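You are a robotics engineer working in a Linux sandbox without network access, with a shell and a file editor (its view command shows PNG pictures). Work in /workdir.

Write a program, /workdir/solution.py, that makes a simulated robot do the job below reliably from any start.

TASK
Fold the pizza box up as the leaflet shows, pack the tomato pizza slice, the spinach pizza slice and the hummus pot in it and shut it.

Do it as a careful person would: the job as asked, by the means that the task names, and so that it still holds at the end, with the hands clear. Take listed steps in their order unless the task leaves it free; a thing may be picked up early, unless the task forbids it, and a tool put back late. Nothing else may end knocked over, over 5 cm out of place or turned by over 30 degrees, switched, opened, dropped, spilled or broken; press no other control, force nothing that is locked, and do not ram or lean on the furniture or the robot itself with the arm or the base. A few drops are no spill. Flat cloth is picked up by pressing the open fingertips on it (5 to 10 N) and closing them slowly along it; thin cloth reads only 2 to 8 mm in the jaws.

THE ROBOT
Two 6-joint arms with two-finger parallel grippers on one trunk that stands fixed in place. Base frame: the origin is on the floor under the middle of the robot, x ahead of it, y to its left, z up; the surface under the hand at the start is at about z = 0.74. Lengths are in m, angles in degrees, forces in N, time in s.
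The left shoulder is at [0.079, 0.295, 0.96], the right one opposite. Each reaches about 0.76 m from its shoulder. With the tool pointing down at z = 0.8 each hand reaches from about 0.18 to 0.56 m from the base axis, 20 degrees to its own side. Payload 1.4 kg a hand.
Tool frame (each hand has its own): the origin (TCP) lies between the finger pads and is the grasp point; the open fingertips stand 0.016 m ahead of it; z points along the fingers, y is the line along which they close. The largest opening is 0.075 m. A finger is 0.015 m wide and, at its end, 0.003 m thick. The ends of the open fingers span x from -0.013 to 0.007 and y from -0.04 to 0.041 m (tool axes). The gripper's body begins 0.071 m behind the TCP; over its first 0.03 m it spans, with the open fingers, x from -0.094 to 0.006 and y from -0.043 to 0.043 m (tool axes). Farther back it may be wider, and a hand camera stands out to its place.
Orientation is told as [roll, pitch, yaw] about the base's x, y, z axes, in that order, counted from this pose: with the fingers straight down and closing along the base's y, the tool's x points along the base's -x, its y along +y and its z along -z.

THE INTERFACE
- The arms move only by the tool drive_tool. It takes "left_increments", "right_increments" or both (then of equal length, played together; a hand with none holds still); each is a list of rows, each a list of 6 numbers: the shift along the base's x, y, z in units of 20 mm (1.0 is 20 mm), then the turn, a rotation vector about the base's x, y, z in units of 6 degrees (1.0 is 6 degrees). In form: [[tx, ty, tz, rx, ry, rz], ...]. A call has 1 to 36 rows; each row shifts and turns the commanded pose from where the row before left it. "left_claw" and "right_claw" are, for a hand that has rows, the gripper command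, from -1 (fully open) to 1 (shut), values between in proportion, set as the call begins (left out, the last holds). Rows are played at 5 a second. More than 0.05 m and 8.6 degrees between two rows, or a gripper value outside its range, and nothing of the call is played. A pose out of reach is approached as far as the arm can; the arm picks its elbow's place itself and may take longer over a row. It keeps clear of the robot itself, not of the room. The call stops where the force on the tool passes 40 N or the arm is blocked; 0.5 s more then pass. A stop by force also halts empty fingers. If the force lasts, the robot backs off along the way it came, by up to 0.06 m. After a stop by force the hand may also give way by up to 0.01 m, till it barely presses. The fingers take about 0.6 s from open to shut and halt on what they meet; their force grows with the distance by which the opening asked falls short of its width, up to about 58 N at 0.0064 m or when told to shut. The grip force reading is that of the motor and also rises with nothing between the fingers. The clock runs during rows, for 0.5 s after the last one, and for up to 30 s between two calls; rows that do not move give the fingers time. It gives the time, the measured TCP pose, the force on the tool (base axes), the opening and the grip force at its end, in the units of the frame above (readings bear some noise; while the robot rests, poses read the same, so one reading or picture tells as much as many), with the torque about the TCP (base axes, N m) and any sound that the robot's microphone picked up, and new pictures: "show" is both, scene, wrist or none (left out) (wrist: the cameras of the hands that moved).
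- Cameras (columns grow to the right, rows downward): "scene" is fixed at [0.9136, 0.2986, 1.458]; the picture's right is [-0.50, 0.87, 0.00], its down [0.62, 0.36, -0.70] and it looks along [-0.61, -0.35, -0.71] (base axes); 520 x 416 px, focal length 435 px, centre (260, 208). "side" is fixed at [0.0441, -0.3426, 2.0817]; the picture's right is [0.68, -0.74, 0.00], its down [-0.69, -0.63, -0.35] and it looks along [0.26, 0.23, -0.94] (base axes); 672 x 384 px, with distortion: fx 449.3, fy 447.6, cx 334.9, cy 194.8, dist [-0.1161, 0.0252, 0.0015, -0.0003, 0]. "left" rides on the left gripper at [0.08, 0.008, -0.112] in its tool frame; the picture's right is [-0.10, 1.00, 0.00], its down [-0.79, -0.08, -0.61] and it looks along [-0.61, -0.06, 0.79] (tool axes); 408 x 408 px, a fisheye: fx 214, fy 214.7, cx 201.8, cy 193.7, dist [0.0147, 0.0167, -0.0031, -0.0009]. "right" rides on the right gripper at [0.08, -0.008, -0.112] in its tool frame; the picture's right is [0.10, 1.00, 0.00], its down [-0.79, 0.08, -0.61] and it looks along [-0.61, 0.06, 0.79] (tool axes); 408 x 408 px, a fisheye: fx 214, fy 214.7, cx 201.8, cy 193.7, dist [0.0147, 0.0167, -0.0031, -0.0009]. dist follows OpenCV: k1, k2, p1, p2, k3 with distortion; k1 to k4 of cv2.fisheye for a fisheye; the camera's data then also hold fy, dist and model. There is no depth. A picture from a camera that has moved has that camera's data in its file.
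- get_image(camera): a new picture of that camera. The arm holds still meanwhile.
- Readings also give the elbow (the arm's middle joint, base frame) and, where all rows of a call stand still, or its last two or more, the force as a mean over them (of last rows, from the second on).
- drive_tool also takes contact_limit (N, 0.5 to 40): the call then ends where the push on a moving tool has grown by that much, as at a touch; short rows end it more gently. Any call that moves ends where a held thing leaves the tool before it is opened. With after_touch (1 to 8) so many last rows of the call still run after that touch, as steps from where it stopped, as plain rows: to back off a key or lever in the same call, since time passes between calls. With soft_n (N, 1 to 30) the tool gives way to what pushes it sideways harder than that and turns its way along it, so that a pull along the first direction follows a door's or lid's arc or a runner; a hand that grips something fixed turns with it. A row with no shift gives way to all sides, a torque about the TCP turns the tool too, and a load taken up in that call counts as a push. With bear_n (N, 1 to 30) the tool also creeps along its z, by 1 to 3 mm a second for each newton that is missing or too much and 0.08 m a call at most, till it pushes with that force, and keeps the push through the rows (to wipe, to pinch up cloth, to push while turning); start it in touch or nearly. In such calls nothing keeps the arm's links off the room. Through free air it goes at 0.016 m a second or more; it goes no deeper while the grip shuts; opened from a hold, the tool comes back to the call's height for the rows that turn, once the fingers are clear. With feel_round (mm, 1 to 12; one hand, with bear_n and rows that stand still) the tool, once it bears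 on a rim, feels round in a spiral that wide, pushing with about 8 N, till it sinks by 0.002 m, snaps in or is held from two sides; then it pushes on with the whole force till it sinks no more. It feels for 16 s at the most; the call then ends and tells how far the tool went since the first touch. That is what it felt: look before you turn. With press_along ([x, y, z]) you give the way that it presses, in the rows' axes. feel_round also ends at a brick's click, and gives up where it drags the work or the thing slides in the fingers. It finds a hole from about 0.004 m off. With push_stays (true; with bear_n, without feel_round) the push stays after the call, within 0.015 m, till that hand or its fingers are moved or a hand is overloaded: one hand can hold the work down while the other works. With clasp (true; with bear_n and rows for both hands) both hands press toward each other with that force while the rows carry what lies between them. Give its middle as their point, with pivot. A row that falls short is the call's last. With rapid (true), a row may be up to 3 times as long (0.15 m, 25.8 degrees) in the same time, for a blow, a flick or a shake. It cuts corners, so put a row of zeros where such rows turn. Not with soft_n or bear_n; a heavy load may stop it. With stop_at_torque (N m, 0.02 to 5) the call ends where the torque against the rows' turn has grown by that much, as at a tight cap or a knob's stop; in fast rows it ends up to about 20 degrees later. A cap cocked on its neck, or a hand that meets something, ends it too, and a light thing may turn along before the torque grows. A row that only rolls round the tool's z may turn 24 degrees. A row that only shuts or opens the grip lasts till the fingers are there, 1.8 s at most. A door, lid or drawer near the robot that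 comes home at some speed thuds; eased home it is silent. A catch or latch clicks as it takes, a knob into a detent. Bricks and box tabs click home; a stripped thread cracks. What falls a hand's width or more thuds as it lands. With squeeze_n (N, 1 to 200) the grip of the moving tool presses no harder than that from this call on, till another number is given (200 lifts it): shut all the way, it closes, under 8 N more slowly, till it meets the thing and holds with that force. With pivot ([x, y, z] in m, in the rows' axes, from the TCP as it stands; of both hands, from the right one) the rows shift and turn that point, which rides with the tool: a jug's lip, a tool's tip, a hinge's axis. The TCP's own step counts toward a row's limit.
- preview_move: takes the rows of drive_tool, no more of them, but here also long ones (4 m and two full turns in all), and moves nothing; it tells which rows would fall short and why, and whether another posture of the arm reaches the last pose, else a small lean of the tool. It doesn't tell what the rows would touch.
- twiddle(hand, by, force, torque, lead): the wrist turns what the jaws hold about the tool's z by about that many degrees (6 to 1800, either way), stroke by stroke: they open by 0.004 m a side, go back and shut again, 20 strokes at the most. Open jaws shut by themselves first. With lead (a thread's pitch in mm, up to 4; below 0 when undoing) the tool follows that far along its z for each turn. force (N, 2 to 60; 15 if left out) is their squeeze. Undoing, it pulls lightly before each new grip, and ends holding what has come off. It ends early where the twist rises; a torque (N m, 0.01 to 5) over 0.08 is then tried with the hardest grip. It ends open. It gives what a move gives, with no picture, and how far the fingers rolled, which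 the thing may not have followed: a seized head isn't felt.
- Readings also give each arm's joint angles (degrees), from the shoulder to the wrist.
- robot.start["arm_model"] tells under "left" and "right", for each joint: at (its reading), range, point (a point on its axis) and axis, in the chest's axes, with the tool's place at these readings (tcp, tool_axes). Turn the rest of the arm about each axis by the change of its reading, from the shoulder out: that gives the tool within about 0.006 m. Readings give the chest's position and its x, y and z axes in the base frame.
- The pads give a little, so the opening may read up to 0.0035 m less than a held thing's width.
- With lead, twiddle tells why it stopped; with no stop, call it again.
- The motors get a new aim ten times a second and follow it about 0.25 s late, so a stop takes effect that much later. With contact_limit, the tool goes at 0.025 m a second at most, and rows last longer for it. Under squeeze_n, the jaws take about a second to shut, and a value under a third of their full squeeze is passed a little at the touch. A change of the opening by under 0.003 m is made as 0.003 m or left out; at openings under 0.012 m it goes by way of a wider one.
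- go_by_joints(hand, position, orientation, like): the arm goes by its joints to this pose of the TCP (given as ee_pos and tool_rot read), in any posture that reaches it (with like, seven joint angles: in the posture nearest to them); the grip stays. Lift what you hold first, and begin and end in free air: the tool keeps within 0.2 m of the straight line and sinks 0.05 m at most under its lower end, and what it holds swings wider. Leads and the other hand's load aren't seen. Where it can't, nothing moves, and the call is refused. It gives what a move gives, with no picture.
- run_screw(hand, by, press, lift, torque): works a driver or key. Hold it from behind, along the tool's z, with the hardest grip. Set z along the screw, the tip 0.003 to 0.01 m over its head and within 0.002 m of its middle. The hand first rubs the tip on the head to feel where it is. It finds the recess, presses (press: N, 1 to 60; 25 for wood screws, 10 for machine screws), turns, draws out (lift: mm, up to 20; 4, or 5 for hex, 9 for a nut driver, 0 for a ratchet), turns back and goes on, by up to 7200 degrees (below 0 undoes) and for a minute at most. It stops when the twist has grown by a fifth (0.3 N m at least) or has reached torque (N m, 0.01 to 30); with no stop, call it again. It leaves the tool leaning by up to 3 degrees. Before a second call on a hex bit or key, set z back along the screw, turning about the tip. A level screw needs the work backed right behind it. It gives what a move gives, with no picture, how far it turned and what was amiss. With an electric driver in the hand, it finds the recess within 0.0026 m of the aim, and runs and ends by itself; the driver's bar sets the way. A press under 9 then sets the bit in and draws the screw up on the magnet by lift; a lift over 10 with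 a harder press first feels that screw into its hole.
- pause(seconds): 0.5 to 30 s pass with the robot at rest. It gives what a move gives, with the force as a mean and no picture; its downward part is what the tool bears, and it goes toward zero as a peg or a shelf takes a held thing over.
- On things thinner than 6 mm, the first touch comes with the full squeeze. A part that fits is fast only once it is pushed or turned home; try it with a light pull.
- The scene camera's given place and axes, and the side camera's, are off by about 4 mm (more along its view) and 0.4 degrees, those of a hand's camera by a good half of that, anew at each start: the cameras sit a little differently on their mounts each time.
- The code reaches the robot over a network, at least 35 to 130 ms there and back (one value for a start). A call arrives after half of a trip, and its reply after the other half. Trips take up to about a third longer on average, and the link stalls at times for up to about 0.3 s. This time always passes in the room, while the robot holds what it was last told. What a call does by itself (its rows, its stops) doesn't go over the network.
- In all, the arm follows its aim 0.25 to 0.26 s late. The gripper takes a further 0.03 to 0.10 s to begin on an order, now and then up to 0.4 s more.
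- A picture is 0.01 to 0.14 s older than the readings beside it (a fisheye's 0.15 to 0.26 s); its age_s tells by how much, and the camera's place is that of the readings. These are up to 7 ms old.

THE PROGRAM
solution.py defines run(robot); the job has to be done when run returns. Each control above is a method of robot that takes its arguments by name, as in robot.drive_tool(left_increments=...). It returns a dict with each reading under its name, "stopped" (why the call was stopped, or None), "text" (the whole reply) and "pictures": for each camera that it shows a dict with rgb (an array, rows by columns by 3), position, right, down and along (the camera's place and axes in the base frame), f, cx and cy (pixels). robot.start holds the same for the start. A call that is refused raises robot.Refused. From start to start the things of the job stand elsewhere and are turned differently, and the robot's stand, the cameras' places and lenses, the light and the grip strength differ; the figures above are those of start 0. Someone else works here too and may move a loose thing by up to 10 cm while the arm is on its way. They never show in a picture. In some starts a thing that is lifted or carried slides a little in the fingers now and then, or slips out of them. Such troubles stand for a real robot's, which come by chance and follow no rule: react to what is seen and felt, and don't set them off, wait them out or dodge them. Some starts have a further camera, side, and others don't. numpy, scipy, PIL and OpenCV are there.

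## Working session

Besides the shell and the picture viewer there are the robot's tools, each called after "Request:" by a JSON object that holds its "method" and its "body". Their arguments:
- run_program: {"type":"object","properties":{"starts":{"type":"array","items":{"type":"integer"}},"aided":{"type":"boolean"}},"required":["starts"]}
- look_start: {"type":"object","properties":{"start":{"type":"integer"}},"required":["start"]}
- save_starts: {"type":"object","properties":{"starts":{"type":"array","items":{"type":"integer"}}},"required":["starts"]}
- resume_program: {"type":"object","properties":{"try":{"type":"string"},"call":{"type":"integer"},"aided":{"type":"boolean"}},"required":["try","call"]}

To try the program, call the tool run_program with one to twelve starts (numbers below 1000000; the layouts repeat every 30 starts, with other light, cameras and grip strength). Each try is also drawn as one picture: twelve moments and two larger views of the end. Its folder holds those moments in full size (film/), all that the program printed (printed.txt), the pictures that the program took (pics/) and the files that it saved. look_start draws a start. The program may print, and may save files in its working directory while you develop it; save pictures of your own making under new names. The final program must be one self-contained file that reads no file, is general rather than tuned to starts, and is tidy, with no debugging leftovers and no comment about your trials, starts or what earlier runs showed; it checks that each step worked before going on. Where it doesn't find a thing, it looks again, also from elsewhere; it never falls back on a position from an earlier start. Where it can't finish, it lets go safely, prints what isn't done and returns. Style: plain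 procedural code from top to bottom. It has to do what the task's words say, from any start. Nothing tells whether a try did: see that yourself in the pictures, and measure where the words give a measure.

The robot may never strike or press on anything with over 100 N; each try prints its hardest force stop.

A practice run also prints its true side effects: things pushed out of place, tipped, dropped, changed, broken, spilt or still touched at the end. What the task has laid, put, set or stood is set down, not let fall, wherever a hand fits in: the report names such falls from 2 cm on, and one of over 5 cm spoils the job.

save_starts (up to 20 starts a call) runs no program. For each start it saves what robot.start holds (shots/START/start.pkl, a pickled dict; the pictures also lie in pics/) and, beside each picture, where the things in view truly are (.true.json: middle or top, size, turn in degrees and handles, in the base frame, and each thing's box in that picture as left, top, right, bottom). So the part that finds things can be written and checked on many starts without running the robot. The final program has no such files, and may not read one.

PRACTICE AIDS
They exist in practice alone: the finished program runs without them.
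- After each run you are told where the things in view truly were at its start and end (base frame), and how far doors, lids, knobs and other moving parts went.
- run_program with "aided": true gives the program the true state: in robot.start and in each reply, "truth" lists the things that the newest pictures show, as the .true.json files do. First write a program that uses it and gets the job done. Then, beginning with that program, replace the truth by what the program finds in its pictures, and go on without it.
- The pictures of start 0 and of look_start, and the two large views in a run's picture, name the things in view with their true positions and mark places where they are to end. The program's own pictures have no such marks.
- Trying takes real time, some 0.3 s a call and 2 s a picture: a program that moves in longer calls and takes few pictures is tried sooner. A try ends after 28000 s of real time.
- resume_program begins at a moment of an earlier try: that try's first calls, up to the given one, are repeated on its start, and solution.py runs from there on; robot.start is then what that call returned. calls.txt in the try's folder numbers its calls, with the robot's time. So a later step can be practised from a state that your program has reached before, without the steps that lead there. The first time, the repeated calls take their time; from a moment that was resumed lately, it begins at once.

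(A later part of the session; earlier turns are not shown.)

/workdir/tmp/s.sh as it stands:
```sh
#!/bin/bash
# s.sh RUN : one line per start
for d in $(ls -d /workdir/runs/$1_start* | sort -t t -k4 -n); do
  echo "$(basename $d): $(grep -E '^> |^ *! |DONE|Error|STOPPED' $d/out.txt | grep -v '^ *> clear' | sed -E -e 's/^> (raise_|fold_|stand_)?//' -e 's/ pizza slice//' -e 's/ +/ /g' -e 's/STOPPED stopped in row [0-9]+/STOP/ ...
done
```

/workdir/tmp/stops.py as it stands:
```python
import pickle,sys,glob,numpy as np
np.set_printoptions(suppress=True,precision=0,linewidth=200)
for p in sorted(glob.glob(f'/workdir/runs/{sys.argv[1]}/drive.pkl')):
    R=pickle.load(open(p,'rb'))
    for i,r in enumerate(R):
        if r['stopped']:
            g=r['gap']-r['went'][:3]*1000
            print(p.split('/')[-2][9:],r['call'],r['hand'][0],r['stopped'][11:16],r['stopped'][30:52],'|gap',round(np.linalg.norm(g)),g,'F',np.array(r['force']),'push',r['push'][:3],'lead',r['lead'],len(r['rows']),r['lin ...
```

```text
truly, at the start (base frame, m): pizza box middle [0.471, -0.19, 0.741], turned 176.0 degrees; tomato pizza slice middle [0.321, 0.158, 0.748], turned -88.0 degrees; pizza box inside top [0.471, -0.191, 0.743], turned 176.0 degrees; spinach pizza slice middle [0.345, 0.068, 0.748], turned -112.0 degrees; hummus pot middle [0.519, 0.144, 0.75], turned 170.0 degrees; pan support middle [0.409, 0.244, 0.781], turned 90.0 degrees; pizza box right front ear middle [0.363, -0.074, 0.741], turned to -0.0 degrees (shut 90.0, open 0.0); pan support middle [0.453, 0.244, 0.781], turned 90.0 degrees; pizza box right side middle [0.355, -0.181, 0.741], turned to 0.0 degrees (shut 90.0, open 0.0); pizza box inner wall middle [0.483, -0.028, 0.741], turned to 0.0 degrees (shut 90.0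, open 0.0); pan support middle [0.497, 0.244, 0.781], turned 90.0 degrees; pizza box wall top middle [0.481, -0.056, 0.741], turned to -0.0 degrees (shut 90.0, open 0.0); drying block middle [0.475, 0.258, 0.752], turned -90.0 degrees; pizza box front wall middle [0.479, -0.084, 0.741], turned to -0.0 degrees (shut 90.0, open 0.0); pizza box right back ear middle [0.347, -0.286, 0.741], turned to 0.0 degrees (shut 90.0, open 0.0); pan support middle [0.541, 0.244, 0.781], turned 90.0 degrees
truly, at the end (base frame, m): pizza box middle [0.371, -0.038, 0.741], turned -174.0 degrees; pan support middle [0.409, 0.244, 0.781], turned 90.0 degrees; pan support middle [0.453, 0.244, 0.781], turned 90.0 degrees; small enamel disc middle [0.298, 0.34, 0.747], turned -90.0 degrees; pan support middle [0.497, 0.244, 0.781], turned 90.0 degrees; pizza box back wall middle [0.379, -0.12, 0.766], turned to 87.4 degrees (shut 90.0, open 0.0); small flame crown middle [0.298, 0.412, 0.75], turned -90.0 degrees; enamel ring middle [0.408, 0.377, 0.747], turned -90.0 degrees; pizza box wall top middle [0.364, 0.04, 0.79], turned to 93.1 degrees (shut 90.0, open 0.0); drying block middle [0.475, 0.258, 0.752], turned -90.0 degrees; pizza box front wall middle [0.363, 0.043, 0.766], turned to 89.4 degrees (shut 90.0, open 0.0); pizza box lid flap middle [0.364, 0.032, 0.771], turned to 87.1 degrees (shut 90.0, open 0.0); pizza box inner wall middle [0.364, 0.036, 0.766], turned to 86.1 degrees (shut 90.0, open 0.0); pan support middle [0.541, 0.244, 0.781], turned 90.0 degrees; pizza box lid middle [0.372, -0.045, 0.791], turned to 92.5 degrees (shut 90.0, open 0.0); pizza box right lid wing middle [0.285, -0.05, 0.772], turned to 89.6 degrees (shut 90.0, open 0.0)
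truly, parts that move: pizza box right front ear turns from 90 (shut) to 0 (open) degrees: -0 at the start, -40 to 160.4 on the way, 89.6 at the end; pizza box right side turns from 90 (shut) to 0 (open) degrees: 0 at the start, 0 to 149.9 on the way, 89.6 at the end; pizza box inner wall turns from 90 (shut) to 0 (open) degrees: 0 at the start, 0 to 109.3 on the way, 86.1 at the end; pizza box wall top turns from 90 (shut) to 0 (open) degrees: -0 at the start, -4.2 to 98 on the way, 93.1 at the end; pizza box front wall turns from 90 (shut) to 0 (open) degrees: -0 at the start, -4 to 90.9 on the way, 89.4 at the end; pizza box right back ear turns from 90 (shut) to 0 (open) degrees: 0 at the start, -40 to 160.6 on the way, 89.4 at the end; pizza box right lid wing turns from 90 (shut) to 0 (open) degrees: 0 at the start, 0 to 161.7 on the way, 89.6 at the end; pizza box back wall turns from 90 (shut) to 0 (open) degrees: -0 at the start, -1.2 to 90.5 on the way, 87.4 at the end

start 58: the program ran to its end; ended at 1518 s after 773 calls; force stops 0; side effects: none; picture: runs/120_start58/film.png
truly, at the start (base frame, m): pizza box middle [0.387, -0.124, 0.741], turned -176.0 degrees; tomato pizza slice middle [0.326, 0.181, 0.748], turned -153.0 degrees; pizza box inside top [0.387, -0.126, 0.743], turned -176.0 degrees; spinach pizza slice middle [0.573, 0.091, 0.748], turned 11.0 degrees; hummus pot middle [0.711, 0.115, 0.75], turned -168.0 degrees; pan support middle [0.409, 0.244, 0.781], turned 90.0 degrees; pan support middle [0.453, 0.244, 0.781], turned 90.0 degrees; pan support middle [0.497, 0.244, 0.781], turned 90.0 degrees; pizza box right side middle [0.271, -0.133, 0.741], turned to 0.0 degrees (shut 90.0, open 0.0); drying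 block middle [0.475, 0.258, 0.752], turned -90.0 degrees; pizza box right front ear middle [0.263, -0.026, 0.741], turned to -0.0 degrees (shut 90.0, open 0.0); small enamel disc middle [0.298, 0.34, 0.747], turned -90.0 degrees; pizza box right back ear middle [0.28, -0.238, 0.741], turned to 0.0 degrees (shut 90.0, open 0.0); pizza box inner wall middle [0.375, 0.037, 0.741], turned to 0.0 degrees (shut 90.0, open 0.0); pan support middle [0.541, 0.244, 0.781], turned 90.0 degrees; pizza box front wall middle [0.379, -0.018, 0.741], turned to -0.0 degrees (shut 90.0, open 0.0)
truly, at the end (base frame, m): pizza box inside top [0.369, -0.046, 0.743], turned -175.0 degrees; pan support middle [0.409, 0.244, 0.781], turned 90.0 degrees; pan support middle [0.453, 0.244, 0.781], turned 90.0 degrees; small enamel disc middle [0.298, 0.34, 0.747], turned -90.0 degrees; pan support middle [0.497, 0.244, 0.781], turned 90.0 degrees; pizza box back wall middle [0.377, -0.127, 0.766], turned to 87.6 degrees (shut 90.0, open 0.0); small flame crown middle [0.298, 0.412, 0.75], turned -90.0 degrees; enamel ring middle [0.408, 0.377, 0.747], turned -90.0 degrees; drying block middle [0.475, 0.258, 0.752], turned -90.0 degrees; pizza box wall top middle [0.362, 0.034, 0.79], turned to 93.6 degrees (shut 90.0, open 0.0); pizza box front wall middle [0.362, 0.037, 0.766], turned to 89.4 degrees (shut 90.0, open 0.0); pan support middle [0.541, 0.244, 0.781], turned 90.0 degrees; pizza box right lid wing middle [0.283, -0.057, 0.768], turned to 89.2 degrees (shut 90.0, open 0.0); pizza box lid middle [0.37, -0.052, 0.787], turned to 94.9 degrees (shut 90.0, open 0.0); pizza box inner wall middle [0.363, 0.03, 0.766], turned to 85.7 degrees (shut 90.0, open 0.0); pizza box right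 side middle [0.278, -0.053, 0.766], turned to 89.7 degrees (shut 90.0, open 0.0)
truly, parts that move: pizza box right side turns from 90 (shut) to 0 (open) degrees: 0 at the start, 0 to 151.8 on the way, 89.7 at the end; pizza box right front ear turns from 90 (shut) to 0 (open) degrees: -0 at the start, -47.1 to 160.4 on the way, 89.6 at the end; pizza box right back ear turns from 90 (shut) to 0 (open) degrees: 0 at the start, -47.1 to 160.8 on the way, 89.4 at the end; pizza box inner wall turns from 90 (shut) to 0 (open) degrees: 0 at the start, 0 to 108.6 on the way, 85.7 at the end; pizza box front wall turns from 90 (shut) to 0 (open) degrees: -0 at the start, -2.9 to 90.7 on the way, 89.4 at the end; pizza box right lid wing turns from 90 (shut) to 0 (open) degrees: 0 at the start, 0 to 161.2 on the way, 89.2 at the end; pizza box back wall turns from 90 (shut) to 0 (open) degrees: -0 at the start, -1.2 to 90.5 on the way, 87.6 at the end; pizza box lid turns from 90 (shut) to 0 (open) degrees: 0 at the start, -0.4 to 94.9 on the way, 94.9 at the end

start 59: the program ran to its end; ended at 1589 s after 849 calls; force stops 2, the hardest at 40 N; side effects: pz tomato broken; picture: runs/120_start59/film.png
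truly, at the start (base frame, m): pizza box middle [0.452, -0.122, 0.741], turned 156.0 degrees; tomato pizza slice middle [0.383, 0.239, 0.748], turned -170.0 degrees; pizza box inside top [0.451, -0.123, 0.743], turned 156.0 degrees; spinach pizza slice middle [0.574, 0.12, 0.748], turned 164.0 degrees; hummus pot middle [0.374, 0.123, 0.75], turned 155.0 degrees; pizza box right back ear middle [0.303, -0.17, 0.741], turned to 0.0 degrees (shut 90.0, open 0.0); pizza box right side middle [0.346, -0.074, 0.741], turned to 0.0 degrees (shut 90.0, open 0.0); small flame crown middle [0.348, 0.412, 0.75], turned -90.0 degrees; pizza box back wall middle [0.408, -0.218, 0.741], turned to -0.0 degrees (shut 90.0, open 0.0); burner body middle [0.513, 0.58, 0.788], turned -90.0 degrees; pizza box right lid wing middle [0.268, -0.269, 0.741], turned to 0.0 degrees (shut 90.0, open 0.0); pizza box right front ear middle [0.391, 0.024, 0.741], turned to -0.0 degrees (shut 90.0, open 0.0); small enamel disc middle [0.348, 0.34, 0.747], turned -90.0 degrees; enamel ring middle [0.458, 0.377, 0.747], turned -90.0 degrees; pizza box lid middle [0.366, -0.31, 0.741], turned to 0.0 degrees (shut 90.0, open 0.0); pizza box front wall middle [0.496, -0.025, 0.741], turned to -0.0 degrees (shut 90.0, open 0.0)
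truly, at the end (base frame, m): pan support middle [0.459, 0.244, 0.781], turned 90.0 degrees; small enamel disc middle [0.348, 0.34, 0.747], turned -90.0 degrees; pan support middle [0.503, 0.244, 0.781], turned 90.0 degrees; pizza box back wall middle [0.384, -0.122, 0.766], turned to 87.6 degrees (shut 90.0, open 0.0); small flame crown middle [0.348, 0.412, 0.75], turned -90.0 degrees; pizza box wall top middle [0.365, 0.038, 0.79], turned to 93.2 degrees (shut 90.0, open 0.0); pizza box front wall middle [0.365, 0.041, 0.766], turned to 89.4 degrees (shut 90.0, open 0.0); enamel ring middle [0.458, 0.377, 0.747], turned -90.0 degrees; pan support middle [0.547, 0.244, 0.781], turned 90.0 degrees; pizza box inner wall middle [0.366, 0.034, 0.766], turned to 86.2 degrees (shut 90.0, open 0.0); pizza box lid flap middle [0.366, 0.03, 0.764], turned to 84.5 degrees (shut 90.0, open 0.0); pizza box right lid wing middle [0.288, -0.055, 0.768], turned to 89.4 degrees (shut 90.0, open 0.0); pizza box lid middle [0.375, -0.047, 0.787], turned to 94.9 degrees (shut 90.0, open 0.0); drying block middle [0.525, 0.258, 0.752], turned -90.0 degrees; pizza box right side middle [0.283, -0.051, 0.766], turned to 89.7 degrees (shut 90.0, open 0.0); pan support middle [0.591, 0.244, 0.781], turned 90.0 degrees
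truly, parts that move: pizza box right back ear turns from 90 (shut) to 0 (open) degrees: 0 at the start, -62.5 to 160.5 on the way, 89.4 at the end; pizza box right side turns from 90 (shut) to 0 (open) degrees: 0 at the start, 0 to 156.3 on the way, 89.7 at the end; pizza box back wall turns from 90 (shut) to 0 (open) degrees: -0 at the start, -1.2 to 90.5 on the way, 87.6 at the end; pizza box right lid wing turns from 90 (shut) to 0 (open) degrees: 0 at the start, 0 to 163.2 on the way, 89.4 at the end; pizza box right front ear turns from 90 (shut) to 0 (open) degrees: -0 at the start, -62.6 to 160.8 on the way, 89.6 at the end; pizza box lid turns from 90 (shut) to 0 (open) degrees: 0 at the start, -0.5 to 94.9 on the way, 94.9 at the end; pizza box front wall turns from 90 (shut) to 0 (open) degrees: -0 at the start, -2.9 to 90.7 on the way, 89.4 at the end; pizza box lid flap turns from 90 (shut) to 0 (open) degrees: 0 at the start, 0 to 103.6 on the way, 84.5 at the end

start 30: the program ran to its end; ended at 1636 s after 882 calls; force stops 0; side effects: none; picture: runs/120_start30/film.png
truly, at the start (base frame, m): pizza box middle [0.342, -0.09, 0.741], turned 169.0 degrees; tomato pizza slice middle [0.26, 0.268, 0.748], turned 170.0 degrees; pizza box inside top [0.342, -0.092, 0.743], turned 169.0 degrees; spinach pizza slice middle [0.411, 0.136, 0.748], turned -100.0 degrees; hummus pot middle [0.58, 0.241, 0.75], turned 59.0 degrees; pan support middle [0.359, 0.294, 0.781], turned 90.0 degrees; pan support middle [0.403, 0.294, 0.781], turned 90.0 degrees; pan support middle [0.447, 0.294, 0.781], turned 90.0 degrees; pan support middle [0.491, 0.294, 0.781], turned 90.0 degrees; drying block middle [0.425, 0.308, 0.752],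 turned -90.0 degrees; pizza box right side middle [0.228, -0.068, 0.741], turned to 0.0 degrees (shut 90.0, open 0.0); pizza box front wall middle [0.363, 0.014, 0.741], turned to -0.0 degrees (shut 90.0, open 0.0); pizza box back wall middle [0.322, -0.195, 0.741], turned to -0.0 degrees (shut 90.0, open 0.0); pizza box wall top middle [0.368, 0.041, 0.741], turned to -0.0 degrees (shut 90.0, open 0.0); pizza box right front ear middle [0.249, 0.037, 0.741], turned to -0.0 degrees (shut 90.0, open 0.0); pizza box left side middle [0.456, -0.113, 0.741], turned to 0.0 degrees (shut 90.0, open 0.0)
truly, at the end (base frame, m): pizza box inside top [0.369, -0.054, 0.743], turned -176.0 degrees; pan support middle [0.359, 0.294, 0.781], turned 90.0 degrees; pan support middle [0.403, 0.294, 0.781], turned 90.0 degrees; pan support middle [0.447, 0.294, 0.781], turned 90.0 degrees; drying block middle [0.425, 0.308, 0.752], turned -90.0 degrees; pizza box back wall middle [0.375, -0.135, 0.766], turned to 87.6 degrees (shut 90.0, open 0.0); pan support middle [0.49, 0.295, 0.781], turned 88.0 degrees; small enamel disc middle [0.248, 0.39, 0.747], turned -90.0 degrees; pizza box wall top middle [0.363, 0.026, 0.79], turned to 93.9 degrees (shut 90.0, open 0.0); enamel ring middle [0.358, 0.427, 0.747], turned -90.0 degrees; pizza box lid middle [0.369, -0.059, 0.787], turned to 94.9 degrees (shut 90.0, open 0.0); pizza box right lid wing middle [0.282, -0.063, 0.768], turned to 89.4 degrees (shut 90.0, open 0.0); pizza box right side middle [0.277, -0.059, 0.766], turned to 89.7 degrees (shut 90.0, open 0.0); pizza box front wall middle [0.363, 0.029, 0.766], turned to 89.4 degrees (shut 90.0, open 0.0); pizza box inner wall middle [0.363, 0.022, 0.766], turned to 85.3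 degrees (shut 90.0, open 0.0); small flame crown middle [0.248, 0.462, 0.75], turned -90.0 degrees
truly, parts that move: pizza box right side turns from 90 (shut) to 0 (open) degrees: 0 at the start, 0 to 152.8 on the way, 89.7 at the end; pizza box front wall turns from 90 (shut) to 0 (open) degrees: -0 at the start, -3.2 to 90.7 on the way, 89.4 at the end; pizza box back wall turns from 90 (shut) to 0 (open) degrees: -0 at the start, -1.2 to 90.5 on the way, 87.6 at the end; pizza box wall top turns from 90 (shut) to 0 (open) degrees: -0 at the start, -4.2 to 99.6 on the way, 93.9 at the end; pizza box right front ear turns from 90 (shut) to 0 (open) degrees: -0 at the start, -50.9 to 160.4 on the way, 89.6 at the end; pizza box left side turns from 90 (shut) to 0 (open) degrees: 0 at the start, 0 to 147.8 on the way, 89.7 at the end; pizza box lid turns from 90 (shut) to 0 (open) degrees: 0 at the start, -0.5 to 94.9 on the way, 94.9 at the end; pizza box right lid wing turns from 90 (shut) to 0 (open) degrees: 0 at the start, 0 to 161.7 on the way, 89.4 at the end

start 31: the program ran to its end; ended at 1727 s after 879 calls; force stops 0; side effects: none; picture: runs/120_start31/film.png
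truly, at the start (base frame, m): pizza box middle [0.458, -0.256, 0.741], turned 164.0 degrees; tomato pizza slice middle [0.575, 0.103, 0.748], turned 177.0 degrees; pizza box inside top [0.458, -0.257, 0.743], turned 164.0 degrees; spinach pizza slice middle [0.463, 0.088, 0.748], turned 120.0 degrees; hummus pot middle [0.353, 0.138, 0.75], turned 107.0 degrees; pan support middle [0.409, 0.244, 0.781], turned 90.0 degrees; pizza box right front ear middle [0.376, -0.121, 0.741], turned to -0.0 degrees (shut 90.0, open 0.0); pizza box right side middle [0.346, -0.224, 0.741], turned to 0.0 degrees (shut 90.0, open 0.0); pan support middle [0.453, 0.244, 0.781], turned 90.0 degrees; pan support middle [0.497, 0.244, 0.781], turned 90.0 degrees; pizza box front wall middle [0.487, -0.153, 0.741], turned to -0.0 degrees (shut 90.0, open 0.0); drying block middle [0.475, 0.258, 0.752], turned -90.0 degrees; pizza box right back ear middle [0.318, -0.326, 0.741], turned to 0.0 degrees (shut 90.0, open 0.0); pizza box wall top middle [0.495, -0.127, 0.741], turned to -0.0 degrees (shut 90.0, open 0.0); pizza box inner wall middle [0.502, -0.1, 0.741], turned to 0.0 degrees (shut 90.0, open 0.0); pan support middle [0.541, 0.244, 0.781], turned 90.0 degrees
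truly, at the end (base frame, m): pizza box inside top [0.359, -0.056, 0.743], turned 179.0 degrees; pan support middle [0.409, 0.244, 0.781], turned 90.0 degrees; pan support middle [0.453, 0.244, 0.781], turned 90.0 degrees; small enamel disc middle [0.298, 0.34, 0.747], turned -90.0 degrees; pizza box back wall middle [0.358, -0.137, 0.766], turned to 87.6 degrees (shut 90.0, open 0.0); pan support middle [0.497, 0.244, 0.781], turned 90.0 degrees; small flame crown middle [0.298, 0.412, 0.75], turned -90.0 degrees; enamel ring middle [0.408, 0.377, 0.747], turned -90.0 degrees; drying block middle [0.475, 0.258, 0.752], turned -90.0 degrees; pizza box lid middle [0.359, -0.062, 0.787], turned to 94.8 degrees (shut 90.0, open 0.0); pizza box wall top middle [0.361, 0.024, 0.79], turned to 93.6 degrees (shut 90.0, open 0.0); pizza box right lid wing middle [0.273, -0.058, 0.768], turned to 92.9 degrees (shut 90.0, open 0.0); pizza box right side middle [0.268, -0.053, 0.766], turned to 89.6 degrees (shut 90.0, open 0.0); pan support middle [0.541, 0.244, 0.781], turned 90.0 degrees; pizza box front wall middle [0.361, 0.027, 0.766], turned to 89.4 degrees (shut 90.0, open 0.0); pizza box inner wall middle [0.361, 0.02, 0.766], turned to 85.5 degrees (shut 90.0, open 0.0)
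truly, parts that move: pizza box right front ear turns from 90 (shut) to 0 (open) degrees: -0 at the start, -35.9 to 160.9 on the way, 89.6 at the end; pizza box right side turns from 90 (shut) to 0 (open) degrees: 0 at the start, 0 to 149 on the way, 89.6 at the end; pizza box front wall turns from 90 (shut) to 0 (open) degrees: -0 at the start, -3.5 to 90.7 on the way, 89.4 at the end; pizza box right back ear turns from 90 (shut) to 0 (open) degrees: 0 at the start, -35.9 to 160 on the way, 89.4 at the end; pizza box wall top turns from 90 (shut) to 0 (open) degrees: -0 at the start, -4.3 to 105.2 on the way, 93.6 at the end; pizza box inner wall turns from 90 (shut) to 0 (open) degrees: 0 at the start, -0.3 to 109.6 on the way, 85.5 at the end; pizza box right lid wing turns from 90 (shut) to 0 (open) degrees: 0 at the start, 0 to 166.1 on the way, 92.9 at the end; pizza box back wall turns from 90 (shut) to 0 (open) degrees: -0 at the start, -1.2 to 90.5 on the way, 87.6 at the end

start 32: the program ran to its end; ended at 1809 s after 934 calls; force stops 2, the hardest at 40 N; side effects: none; picture: runs/120_start32/film.png
truly, at the start (base frame, m): pizza box middle [0.433, -0.16, 0.741], turned -162.0 degrees; tomato pizza slice middle [0.351, 0.131, 0.748], turned -61.0 degrees; pizza box inside top [0.433, -0.162, 0.743], turned -162.0 degrees; spinach pizza slice middle [0.591, 0.051, 0.748], turned -79.0 degrees; hummus pot middle [0.64, -0.034, 0.75], turned -179.0 degrees; pizza box right side middle [0.322, -0.196, 0.741], turned to 0.0 degrees (shut 90.0, open 0.0); pan support middle [0.459, 0.144, 0.781], turned 90.0 degrees; pizza box right back ear middle [0.355, -0.296, 0.741], turned to 0.0 degrees (shut 90.0, open 0.0);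 small enamel disc middle [0.348, 0.24, 0.747], turned -90.0 degrees; pizza box right front ear middle [0.29, -0.093, 0.741], turned to -0.0 degrees (shut 90.0, open 0.0); pizza box back wall middle [0.465, -0.261, 0.741], turned to -0.0 degrees (shut 90.0, open 0.0); pan support middle [0.503, 0.144, 0.781], turned 90.0 degrees; pizza box inner wall middle [0.383, -0.006, 0.741], turned to 0.0 degrees (shut 90.0, open 0.0); pizza box wall top middle [0.392, -0.033, 0.741], turned to -0.0 degrees (shut 90.0, open 0.0); pizza box front wall middle [0.4, -0.059, 0.741], turned to -0.0 degrees (shut 90.0, open 0.0); pizza box right lid wing middle [0.396, -0.393, 0.741], turned to 0.0 degrees (shut 90.0, open 0.0)
truly, at the end (base frame, m): pizza box inside top [0.374, -0.043, 0.743], turned -169.0 degrees; small enamel disc middle [0.348, 0.24, 0.747], turned -90.0 degrees; small flame crown middle [0.348, 0.312, 0.75], turned -90.0 degrees; pan support middle [0.458, 0.145, 0.781], turned 88.0 degrees; pizza box back wall middle [0.39, -0.122, 0.766], turned to 87.7 degrees (shut 90.0, open 0.0); enamel ring middle [0.458, 0.277, 0.747], turned -90.0 degrees; pan support middle [0.503, 0.144, 0.781], turned 90.0 degrees; pizza box wall top middle [0.359, 0.036, 0.791], turned to 86.4 degrees (shut 90.0, open 0.0); pizza box right lid wing middle [0.29, -0.063, 0.768], turned to 92.2 degrees (shut 90.0, open 0.0); pizza box right side middle [0.284, -0.059, 0.766], turned to 89.6 degrees (shut 90.0, open 0.0); pizza box lid middle [0.375, -0.048, 0.787], turned to 94.7 degrees (shut 90.0, open 0.0); pizza box front wall middle [0.358, 0.039, 0.766], turned to 89.4 degrees (shut 90.0, open 0.0); pizza box inner wall middle [0.359, 0.032, 0.767], turned to 92.8 degrees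 (shut 90.0, open 0.0); pizza box lid flap middle [0.36, 0.028, 0.764], turned to 85.0 degrees (shut 90.0, open 0.0); pan support middle [0.547, 0.144, 0.781], turned 90.0 degrees; drying block middle [0.525, 0.158, 0.752], turned -90.0 degrees
truly, parts that move: pizza box right side turns from 90 (shut) to 0 (open) degrees: 0 at the start, 0 to 146.4 on the way, 89.6 at the end; pizza box right back ear turns from 90 (shut) to 0 (open) degrees: 0 at the start, -27.7 to 160.9 on the way, 89.7 at the end; pizza box right front ear turns from 90 (shut) to 0 (open) degrees: -0 at the start, -27.7 to 160.6 on the way, 89.6 at the end; pizza box back wall turns from 90 (shut) to 0 (open) degrees: -0 at the start, -0.9 to 90.5 on the way, 87.7 at the end; pizza box inner wall turns from 90 (shut) to 0 (open) degrees: 0 at the start, 0 to 109.7 on the way, 92.8 at the end; pizza box wall top turns from 90 (shut) to 0 (open) degrees: -0 at the start, -4.1 to 97.3 on the way, 86.4 at the end; pizza box front wall turns from 90 (shut) to 0 (open) degrees: -0 at the start, -2.3 to 91.2 on the way, 89.4 at the end; pizza box right lid wing turns from 90 (shut) to 0 (open) degrees: 0 at the start, 0 to 162.8 on the way, 92.2 at the end

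start 63: the program ran to its end; ended at 1557 s after 822 calls; force stops 0; side effects: none; picture: runs/120_start63/film.png
truly, at the start (base frame, m): pizza box middle [0.407, -0.19, 0.741], turned 175.0 degrees; tomato pizza slice middle [0.272, 0.158, 0.748], turned 161.0 degrees; pizza box inside top [0.407, -0.192, 0.743], turned 175.0 degrees; spinach pizza slice middle [0.474, 0.101, 0.748], turned -12.0 degrees; hummus pot middle [0.616, 0.213, 0.75], turned 0.0 degrees; burner body middle [0.413, 0.58, 0.788], turned -90.0 degrees; pizza box right front ear middle [0.302, -0.072, 0.741], turned to -0.0 degrees (shut 90.0, open 0.0); pizza box right side middle [0.292, -0.179, 0.741], turned to 0.0 degrees (shut 90.0, open 0.0); pizza box front wall middle [0.417, -0.084, 0.741], turned to -0.0 degrees (shut 90.0, open 0.0); small flame crown middle [0.248, 0.412, 0.75], turned -90.0 degrees; enamel ring middle [0.358, 0.377, 0.747], turned -90.0 degrees; pizza box wall top middle [0.42, -0.056, 0.741], turned to -0.0 degrees (shut 90.0, open 0.0); pizza box inner wall middle [0.422, -0.029, 0.741], turned to 0.0 degrees (shut 90.0, open 0.0); pizza box right back ear middle [0.282, -0.284, 0.741], turned to 0.0 degrees (shut 90.0, open 0.0); small enamel disc middle [0.248, 0.34, 0.747], turned -90.0 degrees; pizza box back wall middle [0.397, -0.296, 0.741], turned to -0.0 degrees (shut 90.0, open 0.0)
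truly, at the end (base frame, m): pizza box inside top [0.346, -0.052, 0.743], turned -172.0 degrees; pan support middle [0.359, 0.244, 0.781], turned 90.0 degrees; pan support middle [0.403, 0.244, 0.781], turned 90.0 degrees; pan support middle [0.447, 0.244, 0.781], turned 90.0 degrees; small enamel disc middle [0.248, 0.34, 0.747], turned -90.0 degrees; pizza box back wall middle [0.358, -0.132, 0.766], turned to 87.6 degrees (shut 90.0, open 0.0); drying block middle [0.425, 0.258, 0.752], turned -90.0 degrees; enamel ring middle [0.358, 0.377, 0.747], turned -90.0 degrees; pan support middle [0.491, 0.244, 0.781], turned 90.0 degrees; small flame crown middle [0.248, 0.412, 0.75], turned -90.0 degrees; pizza box lid middle [0.347, -0.057, 0.787], turned to 94.8 degrees (shut 90.0, open 0.0); pizza box wall top middle [0.335, 0.027, 0.79], turned to 93.8 degrees (shut 90.0, open 0.0); pizza box right lid wing middle [0.262, -0.068, 0.768], turned to 93.1 degrees (shut 90.0, open 0.0); pizza box right side middle [0.255, -0.064, 0.766], turned to 89.7 degrees (shut 90.0, open 0.0); pizza box front wall middle [0.334, 0.03, 0.766], turned to 89.4 degrees (shut 90.0, open 0.0); pizza box inner wall middle [0.335, 0.023, 0.766], turned to 85.3 degrees (shut 90.0, open 0.0)
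truly, parts that move: pizza box right front ear turns from 90 (shut) to 0 (open) degrees: -0 at the start, -36.9 to 160.6 on the way, 89.6 at the end; pizza box right side turns from 90 (shut) to 0 (open) degrees: 0 at the start, 0 to 148.9 on the way, 89.7 at the end; pizza box front wall turns from 90 (shut) to 0 (open) degrees: -0 at the start, -3 to 90.8 on the way, 89.4 at the end; pizza box wall top turns from 90 (shut) to 0 (open) degrees: -0 at the start, -4.2 to 98 on the way, 93.8 at the end; pizza box inner wall turns from 90 (shut) to 0 (open) degrees: 0 at the start, 0 to 109.9 on the way, 85.3 at the end; pizza box right back ear turns from 90 (shut) to 0 (open) degrees: 0 at the start, -36.9 to 160.3 on the way, 89.4 at the end; pizza box back wall turns from 90 (shut) to 0 (open) degrees: -0 at the start, -2 to 90.5 on the way, 87.6 at the end; pizza box right lid wing turns from 90 (shut) to 0 (open) degrees: 0 at the start, 0 to 165.6 on the way, 93.1 at the end

start 48: the program ran to its end; ended at 1926 s after 1028 calls; force stops 1, the hardest at 40 N; side effects: none; picture: runs/120_start48/film.png
truly, at the start (base frame, m): pizza box middle [0.464, -0.076, 0.741], turned 169.0 degrees; tomato pizza slice middle [0.352, 0.223, 0.748], turned 156.0 degrees; pizza box inside top [0.463, -0.078, 0.743], turned 169.0 degrees; spinach pizza slice middle [0.751, 0.155, 0.748], turned -111.0 degrees; hummus pot middle [0.64, 0.117, 0.75], turned -96.0 degrees; pan support middle [0.459, 0.244, 0.781], turned 90.0 degrees; pizza box right back ear middle [0.329, -0.157, 0.741], turned to 0.0 degrees (shut 90.0, open 0.0); pizza box back wall middle [0.443, -0.18, 0.741], turned to -0.0 degrees (shut 90.0, open 0.0); pan support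 middle [0.503, 0.244, 0.781], turned 90.0 degrees; pizza box right side middle [0.35, -0.053, 0.741], turned to 0.0 degrees (shut 90.0, open 0.0); pizza box right lid wing middle [0.318, -0.261, 0.741], turned to 0.0 degrees (shut 90.0, open 0.0); pizza box right front ear middle [0.371, 0.052, 0.741], turned to -0.0 degrees (shut 90.0, open 0.0); pizza box lid middle [0.423, -0.279, 0.741], turned to 0.0 degrees (shut 90.0, open 0.0); small enamel disc middle [0.348, 0.34, 0.747], turned -90.0 degrees; pan support middle [0.547, 0.244, 0.781], turned 90.0 degrees; pizza box inner wall middle [0.496, 0.082, 0.741], turned to 0.0 degrees (shut 90.0, open 0.0)
truly, at the end (base frame, m): pizza box middle [0.37, -0.046, 0.741], turned -173.0 degrees; pizza box inside top [0.37, -0.047, 0.743], turned -173.0 degrees; pan support middle [0.459, 0.244, 0.781], turned 90.0 degrees; small enamel disc middle [0.348, 0.34, 0.747], turned -90.0 degrees; pan support middle [0.503, 0.244, 0.781], turned 90.0 degrees; pizza box back wall middle [0.38, -0.128, 0.766], turned to 87.5 degrees (shut 90.0, open 0.0); small flame crown middle [0.348, 0.412, 0.75], turned -90.0 degrees; pizza box wall top middle [0.359, 0.032, 0.79], turned to 91.7 degrees (shut 90.0, open 0.0); pizza box front wall middle [0.359, 0.035, 0.766], turned to 89.4 degrees (shut 90.0, open 0.0); pizza box right lid wing middle [0.284, -0.061, 0.769], turned to 91.0 degrees (shut 90.0, open 0.0); enamel ring middle [0.458, 0.377, 0.747], turned -90.0 degrees; pizza box inner wall middle [0.36, 0.028, 0.766], turned to 87.4 degrees (shut 90.0, open 0.0); pizza box lid middle [0.371, -0.053, 0.788], turned to 94.2 degrees (shut 90.0, open 0.0); pizza box right side middle [0.279, -0.058, 0.766], turned to 89.6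 degrees (shut 90.0, open 0.0); pan support middle [0.547, 0.244, 0.781], turned 90.0 degrees; pizza box lid flap middle [0.361, 0.024, 0.766], turned to 85.5 degrees (shut 90.0, open 0.0)
truly, parts that move: pizza box right back ear turns from 90 (shut) to 0 (open) degrees: 0 at the start, -61.4 to 160.4 on the way, 89.4 at the end; pizza box back wall turns from 90 (shut) to 0 (open) degrees: -0 at the start, -1.2 to 90.5 on the way, 87.5 at the end; pizza box right side turns from 90 (shut) to 0 (open) degrees: 0 at the start, 0 to 156 on the way, 89.6 at the end; pizza box right lid wing turns from 90 (shut) to 0 (open) degrees: 0 at the start, 0 to 164.1 on the way, 91 at the end; pizza box right front ear turns from 90 (shut) to 0 (open) degrees: -0 at the start, -61.4 to 160.5 on the way, 89.6 at the end; pizza box lid turns from 90 (shut) to 0 (open) degrees: 0 at the start, -1.3 to 94.2 on the way, 94.2 at the end; pizza box inner wall turns from 90 (shut) to 0 (open) degrees: 0 at the start, 0 to 108.6 on the way, 87.4 at the end; pizza box wall top turns from 90 (shut) to 0 (open) degrees: -0 at the start, -4.4 to 97.9 on the way, 91.7 at the end

start 54: the program ran to its end; ended at 1921 s after 998 calls; force stops 0; side effects: none; picture: runs/120_start54/film.png
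truly, at the start (base frame, m): pizza box middle [0.509, -0.148, 0.741], turned 153.0 degrees; tomato pizza slice middle [0.4, 0.105, 0.748], turned 125.0 degrees; pizza box inside top [0.509, -0.149, 0.743], turned 153.0 degrees; spinach pizza slice middle [0.59, 0.11, 0.748], turned -100.0 degrees; hummus pot middle [0.741, 0.125, 0.75], turned 15.0 degrees; pizza box right back ear middle [0.358, -0.19, 0.741], turned to 0.0 degrees (shut 90.0, open 0.0); small flame crown middle [0.398, 0.362, 0.75], turned -90.0 degrees; pizza box right lid wing middle [0.32, -0.288, 0.741], turned to 0.0 degrees (shut 90.0, open 0.0); pizza box right side middle [0.406, -0.095, 0.741], turned to 0.0 degrees (shut 90.0, open 0.0); burner body middle [0.563, 0.53, 0.788], turned -90.0 degrees; pizza box back wall middle [0.461, -0.242, 0.741], turned to -0.0 degrees (shut 90.0, open 0.0); small enamel disc middle [0.398, 0.29, 0.747], turned -90.0 degrees; pizza box lid middle [0.416, -0.333, 0.741], turned to 0.0 degrees (shut 90.0, open 0.0); enamel ring middle [0.508, 0.327, 0.747], turned -90.0 degrees; pizza box right front ear middle [0.454, 0.001, 0.741], turned to -0.0 degrees (shut 90.0, open 0.0); pizza box lid flap middle [0.372, -0.419, 0.741], turned to 0.0 degrees (shut 90.0, open 0.0)
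truly, at the end (base frame, m): small enamel disc middle [0.398, 0.29, 0.747], turned -90.0 degrees; pan support middle [0.475, 0.207, 0.78], turned 79.0 degrees; small flame crown middle [0.398, 0.362, 0.75], turned -90.0 degrees; pizza box back wall middle [0.415, -0.124, 0.766], turned to 87.5 degrees (shut 90.0, open 0.0); pan support middle [0.518, 0.199, 0.78], turned 79.0 degrees; pizza box wall top middle [0.415, 0.037, 0.791], turned to 89.6 degrees (shut 90.0, open 0.0); pizza box right lid wing middle [0.329, -0.046, 0.769], turned to 94.1 degrees (shut 90.0, open 0.0); pizza box right side middle [0.323, -0.041, 0.766], turned to 89.6 degrees (shut 90.0, open 0.0); pizza box lid middle [0.415, -0.048, 0.788], turned to 94.3 degrees (shut 90.0, open 0.0); pizza box front wall middle [0.415, 0.041, 0.766], turned to 89.4 degrees (shut 90.0, open 0.0); enamel ring middle [0.508, 0.327, 0.747], turned -90.0 degrees; pizza box inner wall middle [0.415, 0.034, 0.766], turned to 89.5 degrees (shut 90.0, open 0.0); pizza box lid flap middle [0.415, 0.029, 0.765], turned to 85.4 degrees (shut 90.0, open 0.0); pan support middle [0.56, 0.191, 0.781], turned 79.0 degrees; drying block middle [0.543, 0.209, 0.752], turned -101.0 degrees; pan support middle [0.606, 0.182, 0.78], turned 79.0 degrees
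truly, parts that move: pizza box right back ear turns from 90 (shut) to 0 (open) degrees: 0 at the start, -55.2 to 160.4 on the way, 89.4 at the end; pizza box right lid wing turns from 90 (shut) to 0 (open) degrees: 0 at the start, 0 to 166.7 on the way, 94.1 at the end; pizza box right side turns from 90 (shut) to 0 (open) degrees: 0 at the start, 0 to 154.1 on the way, 89.6 at the end; pizza box back wall turns from 90 (shut) to 0 (open) degrees: -0 at the start, -1.2 to 90.5 on the way, 87.5 at the end; pizza box lid turns from 90 (shut) to 0 (open) degrees: 0 at the start, -0.8 to 94.3 on the way, 94.3 at the end; pizza box right front ear turns from 90 (shut) to 0 (open) degrees: -0 at the start, -55.3 to 160.5 on the way, 89.6 at the end; pizza box lid flap turns from 90 (shut) to 0 (open) degrees: 0 at the start, 0 to 115.2 on the way, 85.4 at the end; pizza box left lid wing turns from 90 (shut) to 0 (open) degrees: 0 at the start, 0 to 161.4 on the way, 91.8 at the end
```

```bash
cd /workdir && tmp/s.sh 120 | cut -c1-260 | head -40; python3 tmp/stops.py '120_start*' | head -30
```

```text
120_start30: survey ;near_side ;far_side ;ears ;front ;lid_parts ; STOP (right hand): the arm was blocked (hand on something outside); the co;back ;pack_next ;shut_lid ;ALL DONE t [-20. -39. 11.] 90 | s [-24. 29. 11.] 90 | h [54. 17. 13.] 149;  call 882 t 1636
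120_start31: survey ;near_side ;far_side ;ears ;front ;lid_parts ;back ;pack_next ;shut_lid ;ALL DONE t [-19. -38. 11.] 89 | s [-23. 32. 11.] 89 | h [55. 17. 13.] 1;  call 879 t 1726.9 real 1440 s cpu 94 s
120_start32: survey ;near_side ;far_side ; STOP (right hand): the force on the tool passed its limit at 40 N (the rea; ! Halted stopped in row 5 (right hand): the force on the tool passed its l;far_side ; STOP (right hand): the force on the tool passed its lim
120_start48: survey ;near_side ;far_side ; STOP (right hand): the force on the tool passed its limit at 40 N (the rea; ! Halted stopped in row 5 (right hand): the force on the tool passed its l;far_side ;ears ;front ;lid_parts ;back ;pack_next ;shut_lid ;ALL D
120_start52: survey ;near_side ;far_side ;ears ;front ;lid_parts ;back ;pack_next ;shut_lid ;ALL DONE t [-17. -39. 11.] 90 | s [-23. 31. 11.] 90 | h [56. 16. 13.] 169;  call 887 t 1638.2 real 1415 s cpu 101 s
120_start54: survey ;near_side ;far_side ; STOP (right hand): the arm was blocked (hand on something outside); the co;ears ;front ;lid_parts ; STOP (right hand): the arm was blocked (hand on something outside); the co;back ;pack_next ; STOP (left hand): the he
120_start55: survey ;near_side ;far_side ; STOP (right hand): the arm was blocked (hand on something outside); the co;ears ;front ;lid_parts ;back ;pack_next ;shut_lid ;ALL DONE t [-21. -39. 11.] 91 | s [-27. 31. 11.] 90 | h [55. 16. 13.] 135;  call 792 t 1620
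120_start56: survey ;near_side ;far_side ; STOP (right hand): the arm was blocked (hand on something outside); the co; STOP (right hand): the held thing left the tool; the commanded pose is now;ears ;front ;lid_parts ;back ;pack_next ;shut_lid ;ALL DONE t [-20
120_start57: survey ;near_side ;far_side ;ears ;front ; STOP (left hand): the held thing left the tool; the commanded pose is now ;lid_parts ;back ;pack_next ;shut_lid ;ALL DONE t [-19. -37. 11.] 90 | s [-25. 31. 11.] 89 | h [54. 20. 13.] 153;  call 752 t 1505
120_start58: survey ;near_side ;far_side ;ears ;front ;lid_parts ;back ;pack_next ;shut_lid ;ALL DONE t [-20. -42. 11.] 90 | s [-29. 29. 11.] 90 | h [58. 14. 13.] 27;  call 773 t 1517.7 real 1234 s cpu 111 s
120_start59: survey ;near_side ;far_side ; STOP (right hand): the force on the tool passed its limit at 40 N (the rea; ! Halted stopped in row 5 (right hand): the force on the tool passed its l;far_side ; STOP (right hand): the force on the tool passed its lim
120_start63: survey ;near_side ;far_side ;ears ;front ;lid_parts ;back ;pack_next ;shut_lid ;ALL DONE t [-16. -40. 11.] 90 | s [-24. 28. 11.] 90 | h [54. 17. 13.] 151;  call 822 t 1556.6 real 1299 s cpu 91 s
30 468 r row 5  the arm was blocked ( |gap 103 [-86.  -6. -57.] F [0. 0. 2.] push [  2.   0. -19.] lead [ 1.  2.  9. -0. -3.  2.] 5 ['start_panel:1504', 'first_lift:1486']
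32 152 r row 5  the force on the tool |gap 101 [-64. -36. -70.] F [ 2. -1.  3.] push [  2.   1. -24.] lead [ 1.  2. 13. -6.  7. -0.] 5 ['start_panel:1504', 'first_lift:1486']
32 184 r row 5  the force on the tool |gap 104 [-66. -36. -72.] F [ 2. -0.  0.] push [  2.   1. -24.] lead [ 1.  2. 13. -6.  7. -0.] 5 ['start_panel:1504', 'first_lift:1486']
32 215 r row 5  the arm was blocked ( |gap 113 [-79. -32. -74.] F [1. 0. 3.] push [  2.   1. -17.] lead [ 1.  3.  9.  0.  4. -3.] 5 ['start_panel:1504', 'first_lift:1486']
32 216 r row 3  the held thing left t |gap 140 [-98. -37. -94.] F [-0. -1.  1.] push [  2.   1. -17.] lead [ 0.  6.  3. 14.  1. -2.] 6 ['start_panel:1504', 'first_lift:1486']
32 217 r row 6  the arm was blocked ( |gap 143 [-100.  -36.  -96.] F [-1. -1.  3.] push [  2.   1. -17.] lead [ 1.  6.  3. 15.  1. -3.] 6 ['start_panel:1504', 'first_lift:1486']
32 218 r row 6  the arm was blocked ( |gap 122 [-86. -34. -79.] F [ 2.  0. -2.] push [  2.   1. -17.] lead [ 0.  6.  1. 16.  2. -3.] 6 ['start_panel:1504', 'first_lift:1486']
48 209 r row 5  the force on the tool |gap 97 [-63. -32. -65.] F [1. 1. 2.] push [  2.   1. -24.] lead [ 1.  1. 13. -8.  7.  0.] 5 ['start_panel:1504', 'first_lift:1486']
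54 166 r row 5  the arm was blocked ( |gap 106 [-80. -26. -64.] F [-1.  0.  1.] push [  3.   1. -19.] lead [ 1.  2. 10. -2.  4. -3.] 5 ['start_panel:1504', 'first_lift:1486']
54 167 r row 5  the arm was blocked ( |gap 116 [-88. -23. -72.] F [ 1. -0. -1.] push [  3.   1. -19.] lead [ 1.  5.  3. 12.  2. -3.] 5 ['start_panel:1504', 'first_lift:1486']
54 187 r row 5  the arm was blocked ( |gap 105 [-79. -27. -63.] F [ 0. -1.  2.] push [  3.   1. -19.] lead [ 1.  2. 10. -1.  4. -2.] 5 ['start_panel:1504', 'first_lift:1486']
54 470 r row 5  the arm was blocked ( |gap 105 [-84. -10. -63.] F [-0.  0. -0.] push [  3.   0. -19.] lead [-1.  2. 10. -1. -4.  3.] 5 ['start_panel:1504', 'first_lift:1486']
54 490 r row 5  the arm was blocked ( |gap 106 [-87.  -8. -61.] F [-1. -0.  1.] push [  3.   0. -19.] lead [-1.  2. 10. -0. -4.  2.] 5 ['start_panel:1504', 'first_lift:1486']
54 491 r row 6  the arm was blocked ( |gap 111 [-90.  -8. -65.] F [-1. -0.  2.] push [  3.   0. -19.] lead [ 1.  3.  3. 13. -2.  2.] 6 ['start_panel:1504', 'first_lift:1486']
54 664 l row 7 the held thing left th |gap 204 [  30. -202.    4.] F [ 0.  1. -0.] push [0. 0. 0.] lead [ 17.  22. -57.  32.  12. 113.] 30 ['carry:2101', 'move:866']
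55 136 r row 5  the arm was blocked ( |gap 111 [-84. -28. -68.] F [ 0. -1.  1.] push [  2.   1. -17.] lead [ 1.  3.  9.  0.  4. -3.] 5 ['start_panel:1504', 'first_lift:1486']
56 120 r row 5  the arm was blocked ( |gap 112 [-82. -35. -68.] F [1. 0. 1.] push [  2.   1. -19.] lead [ 1.  2. 10. -1.  5. -3.] 5 ['start_panel:1504', 'first_lift:1486']
56 121 r row 1  the held thing left t |gap 118 [-87. -37. -70.] F [1. 1. 1.] push [  2.   1. -19.] lead [ 0.  4.  4. 13.  4. -2.] 6 ['start_panel:1504', 'first_lift:1486']
57 257 l row 8 the held thing left th |gap 180 [-42. 173. -31.] F [-0.  0. -0.] push [0. 0. 0.] lead [-25. -28.  34.   0.  -9. -93.] 25 ['carry:2101', 'move:866']
59 115 r row 5  the force on the tool |gap 100 [-64. -35. -68.] F [-0. -0.  3.] push [  2.   1. -24.] lead [ 1.  2. 12. -6.  7. -0.] 5 ['start_panel:1504', 'first_lift:1486']
59 160 r row 5  the force on the tool |gap 100 [-65. -35. -67.] F [2. 1. 4.] push [  2.   1. -24.] lead [ 1.  2. 13. -7.  7. -0.] 5 ['start_panel:1504', 'first_lift:1486']
```

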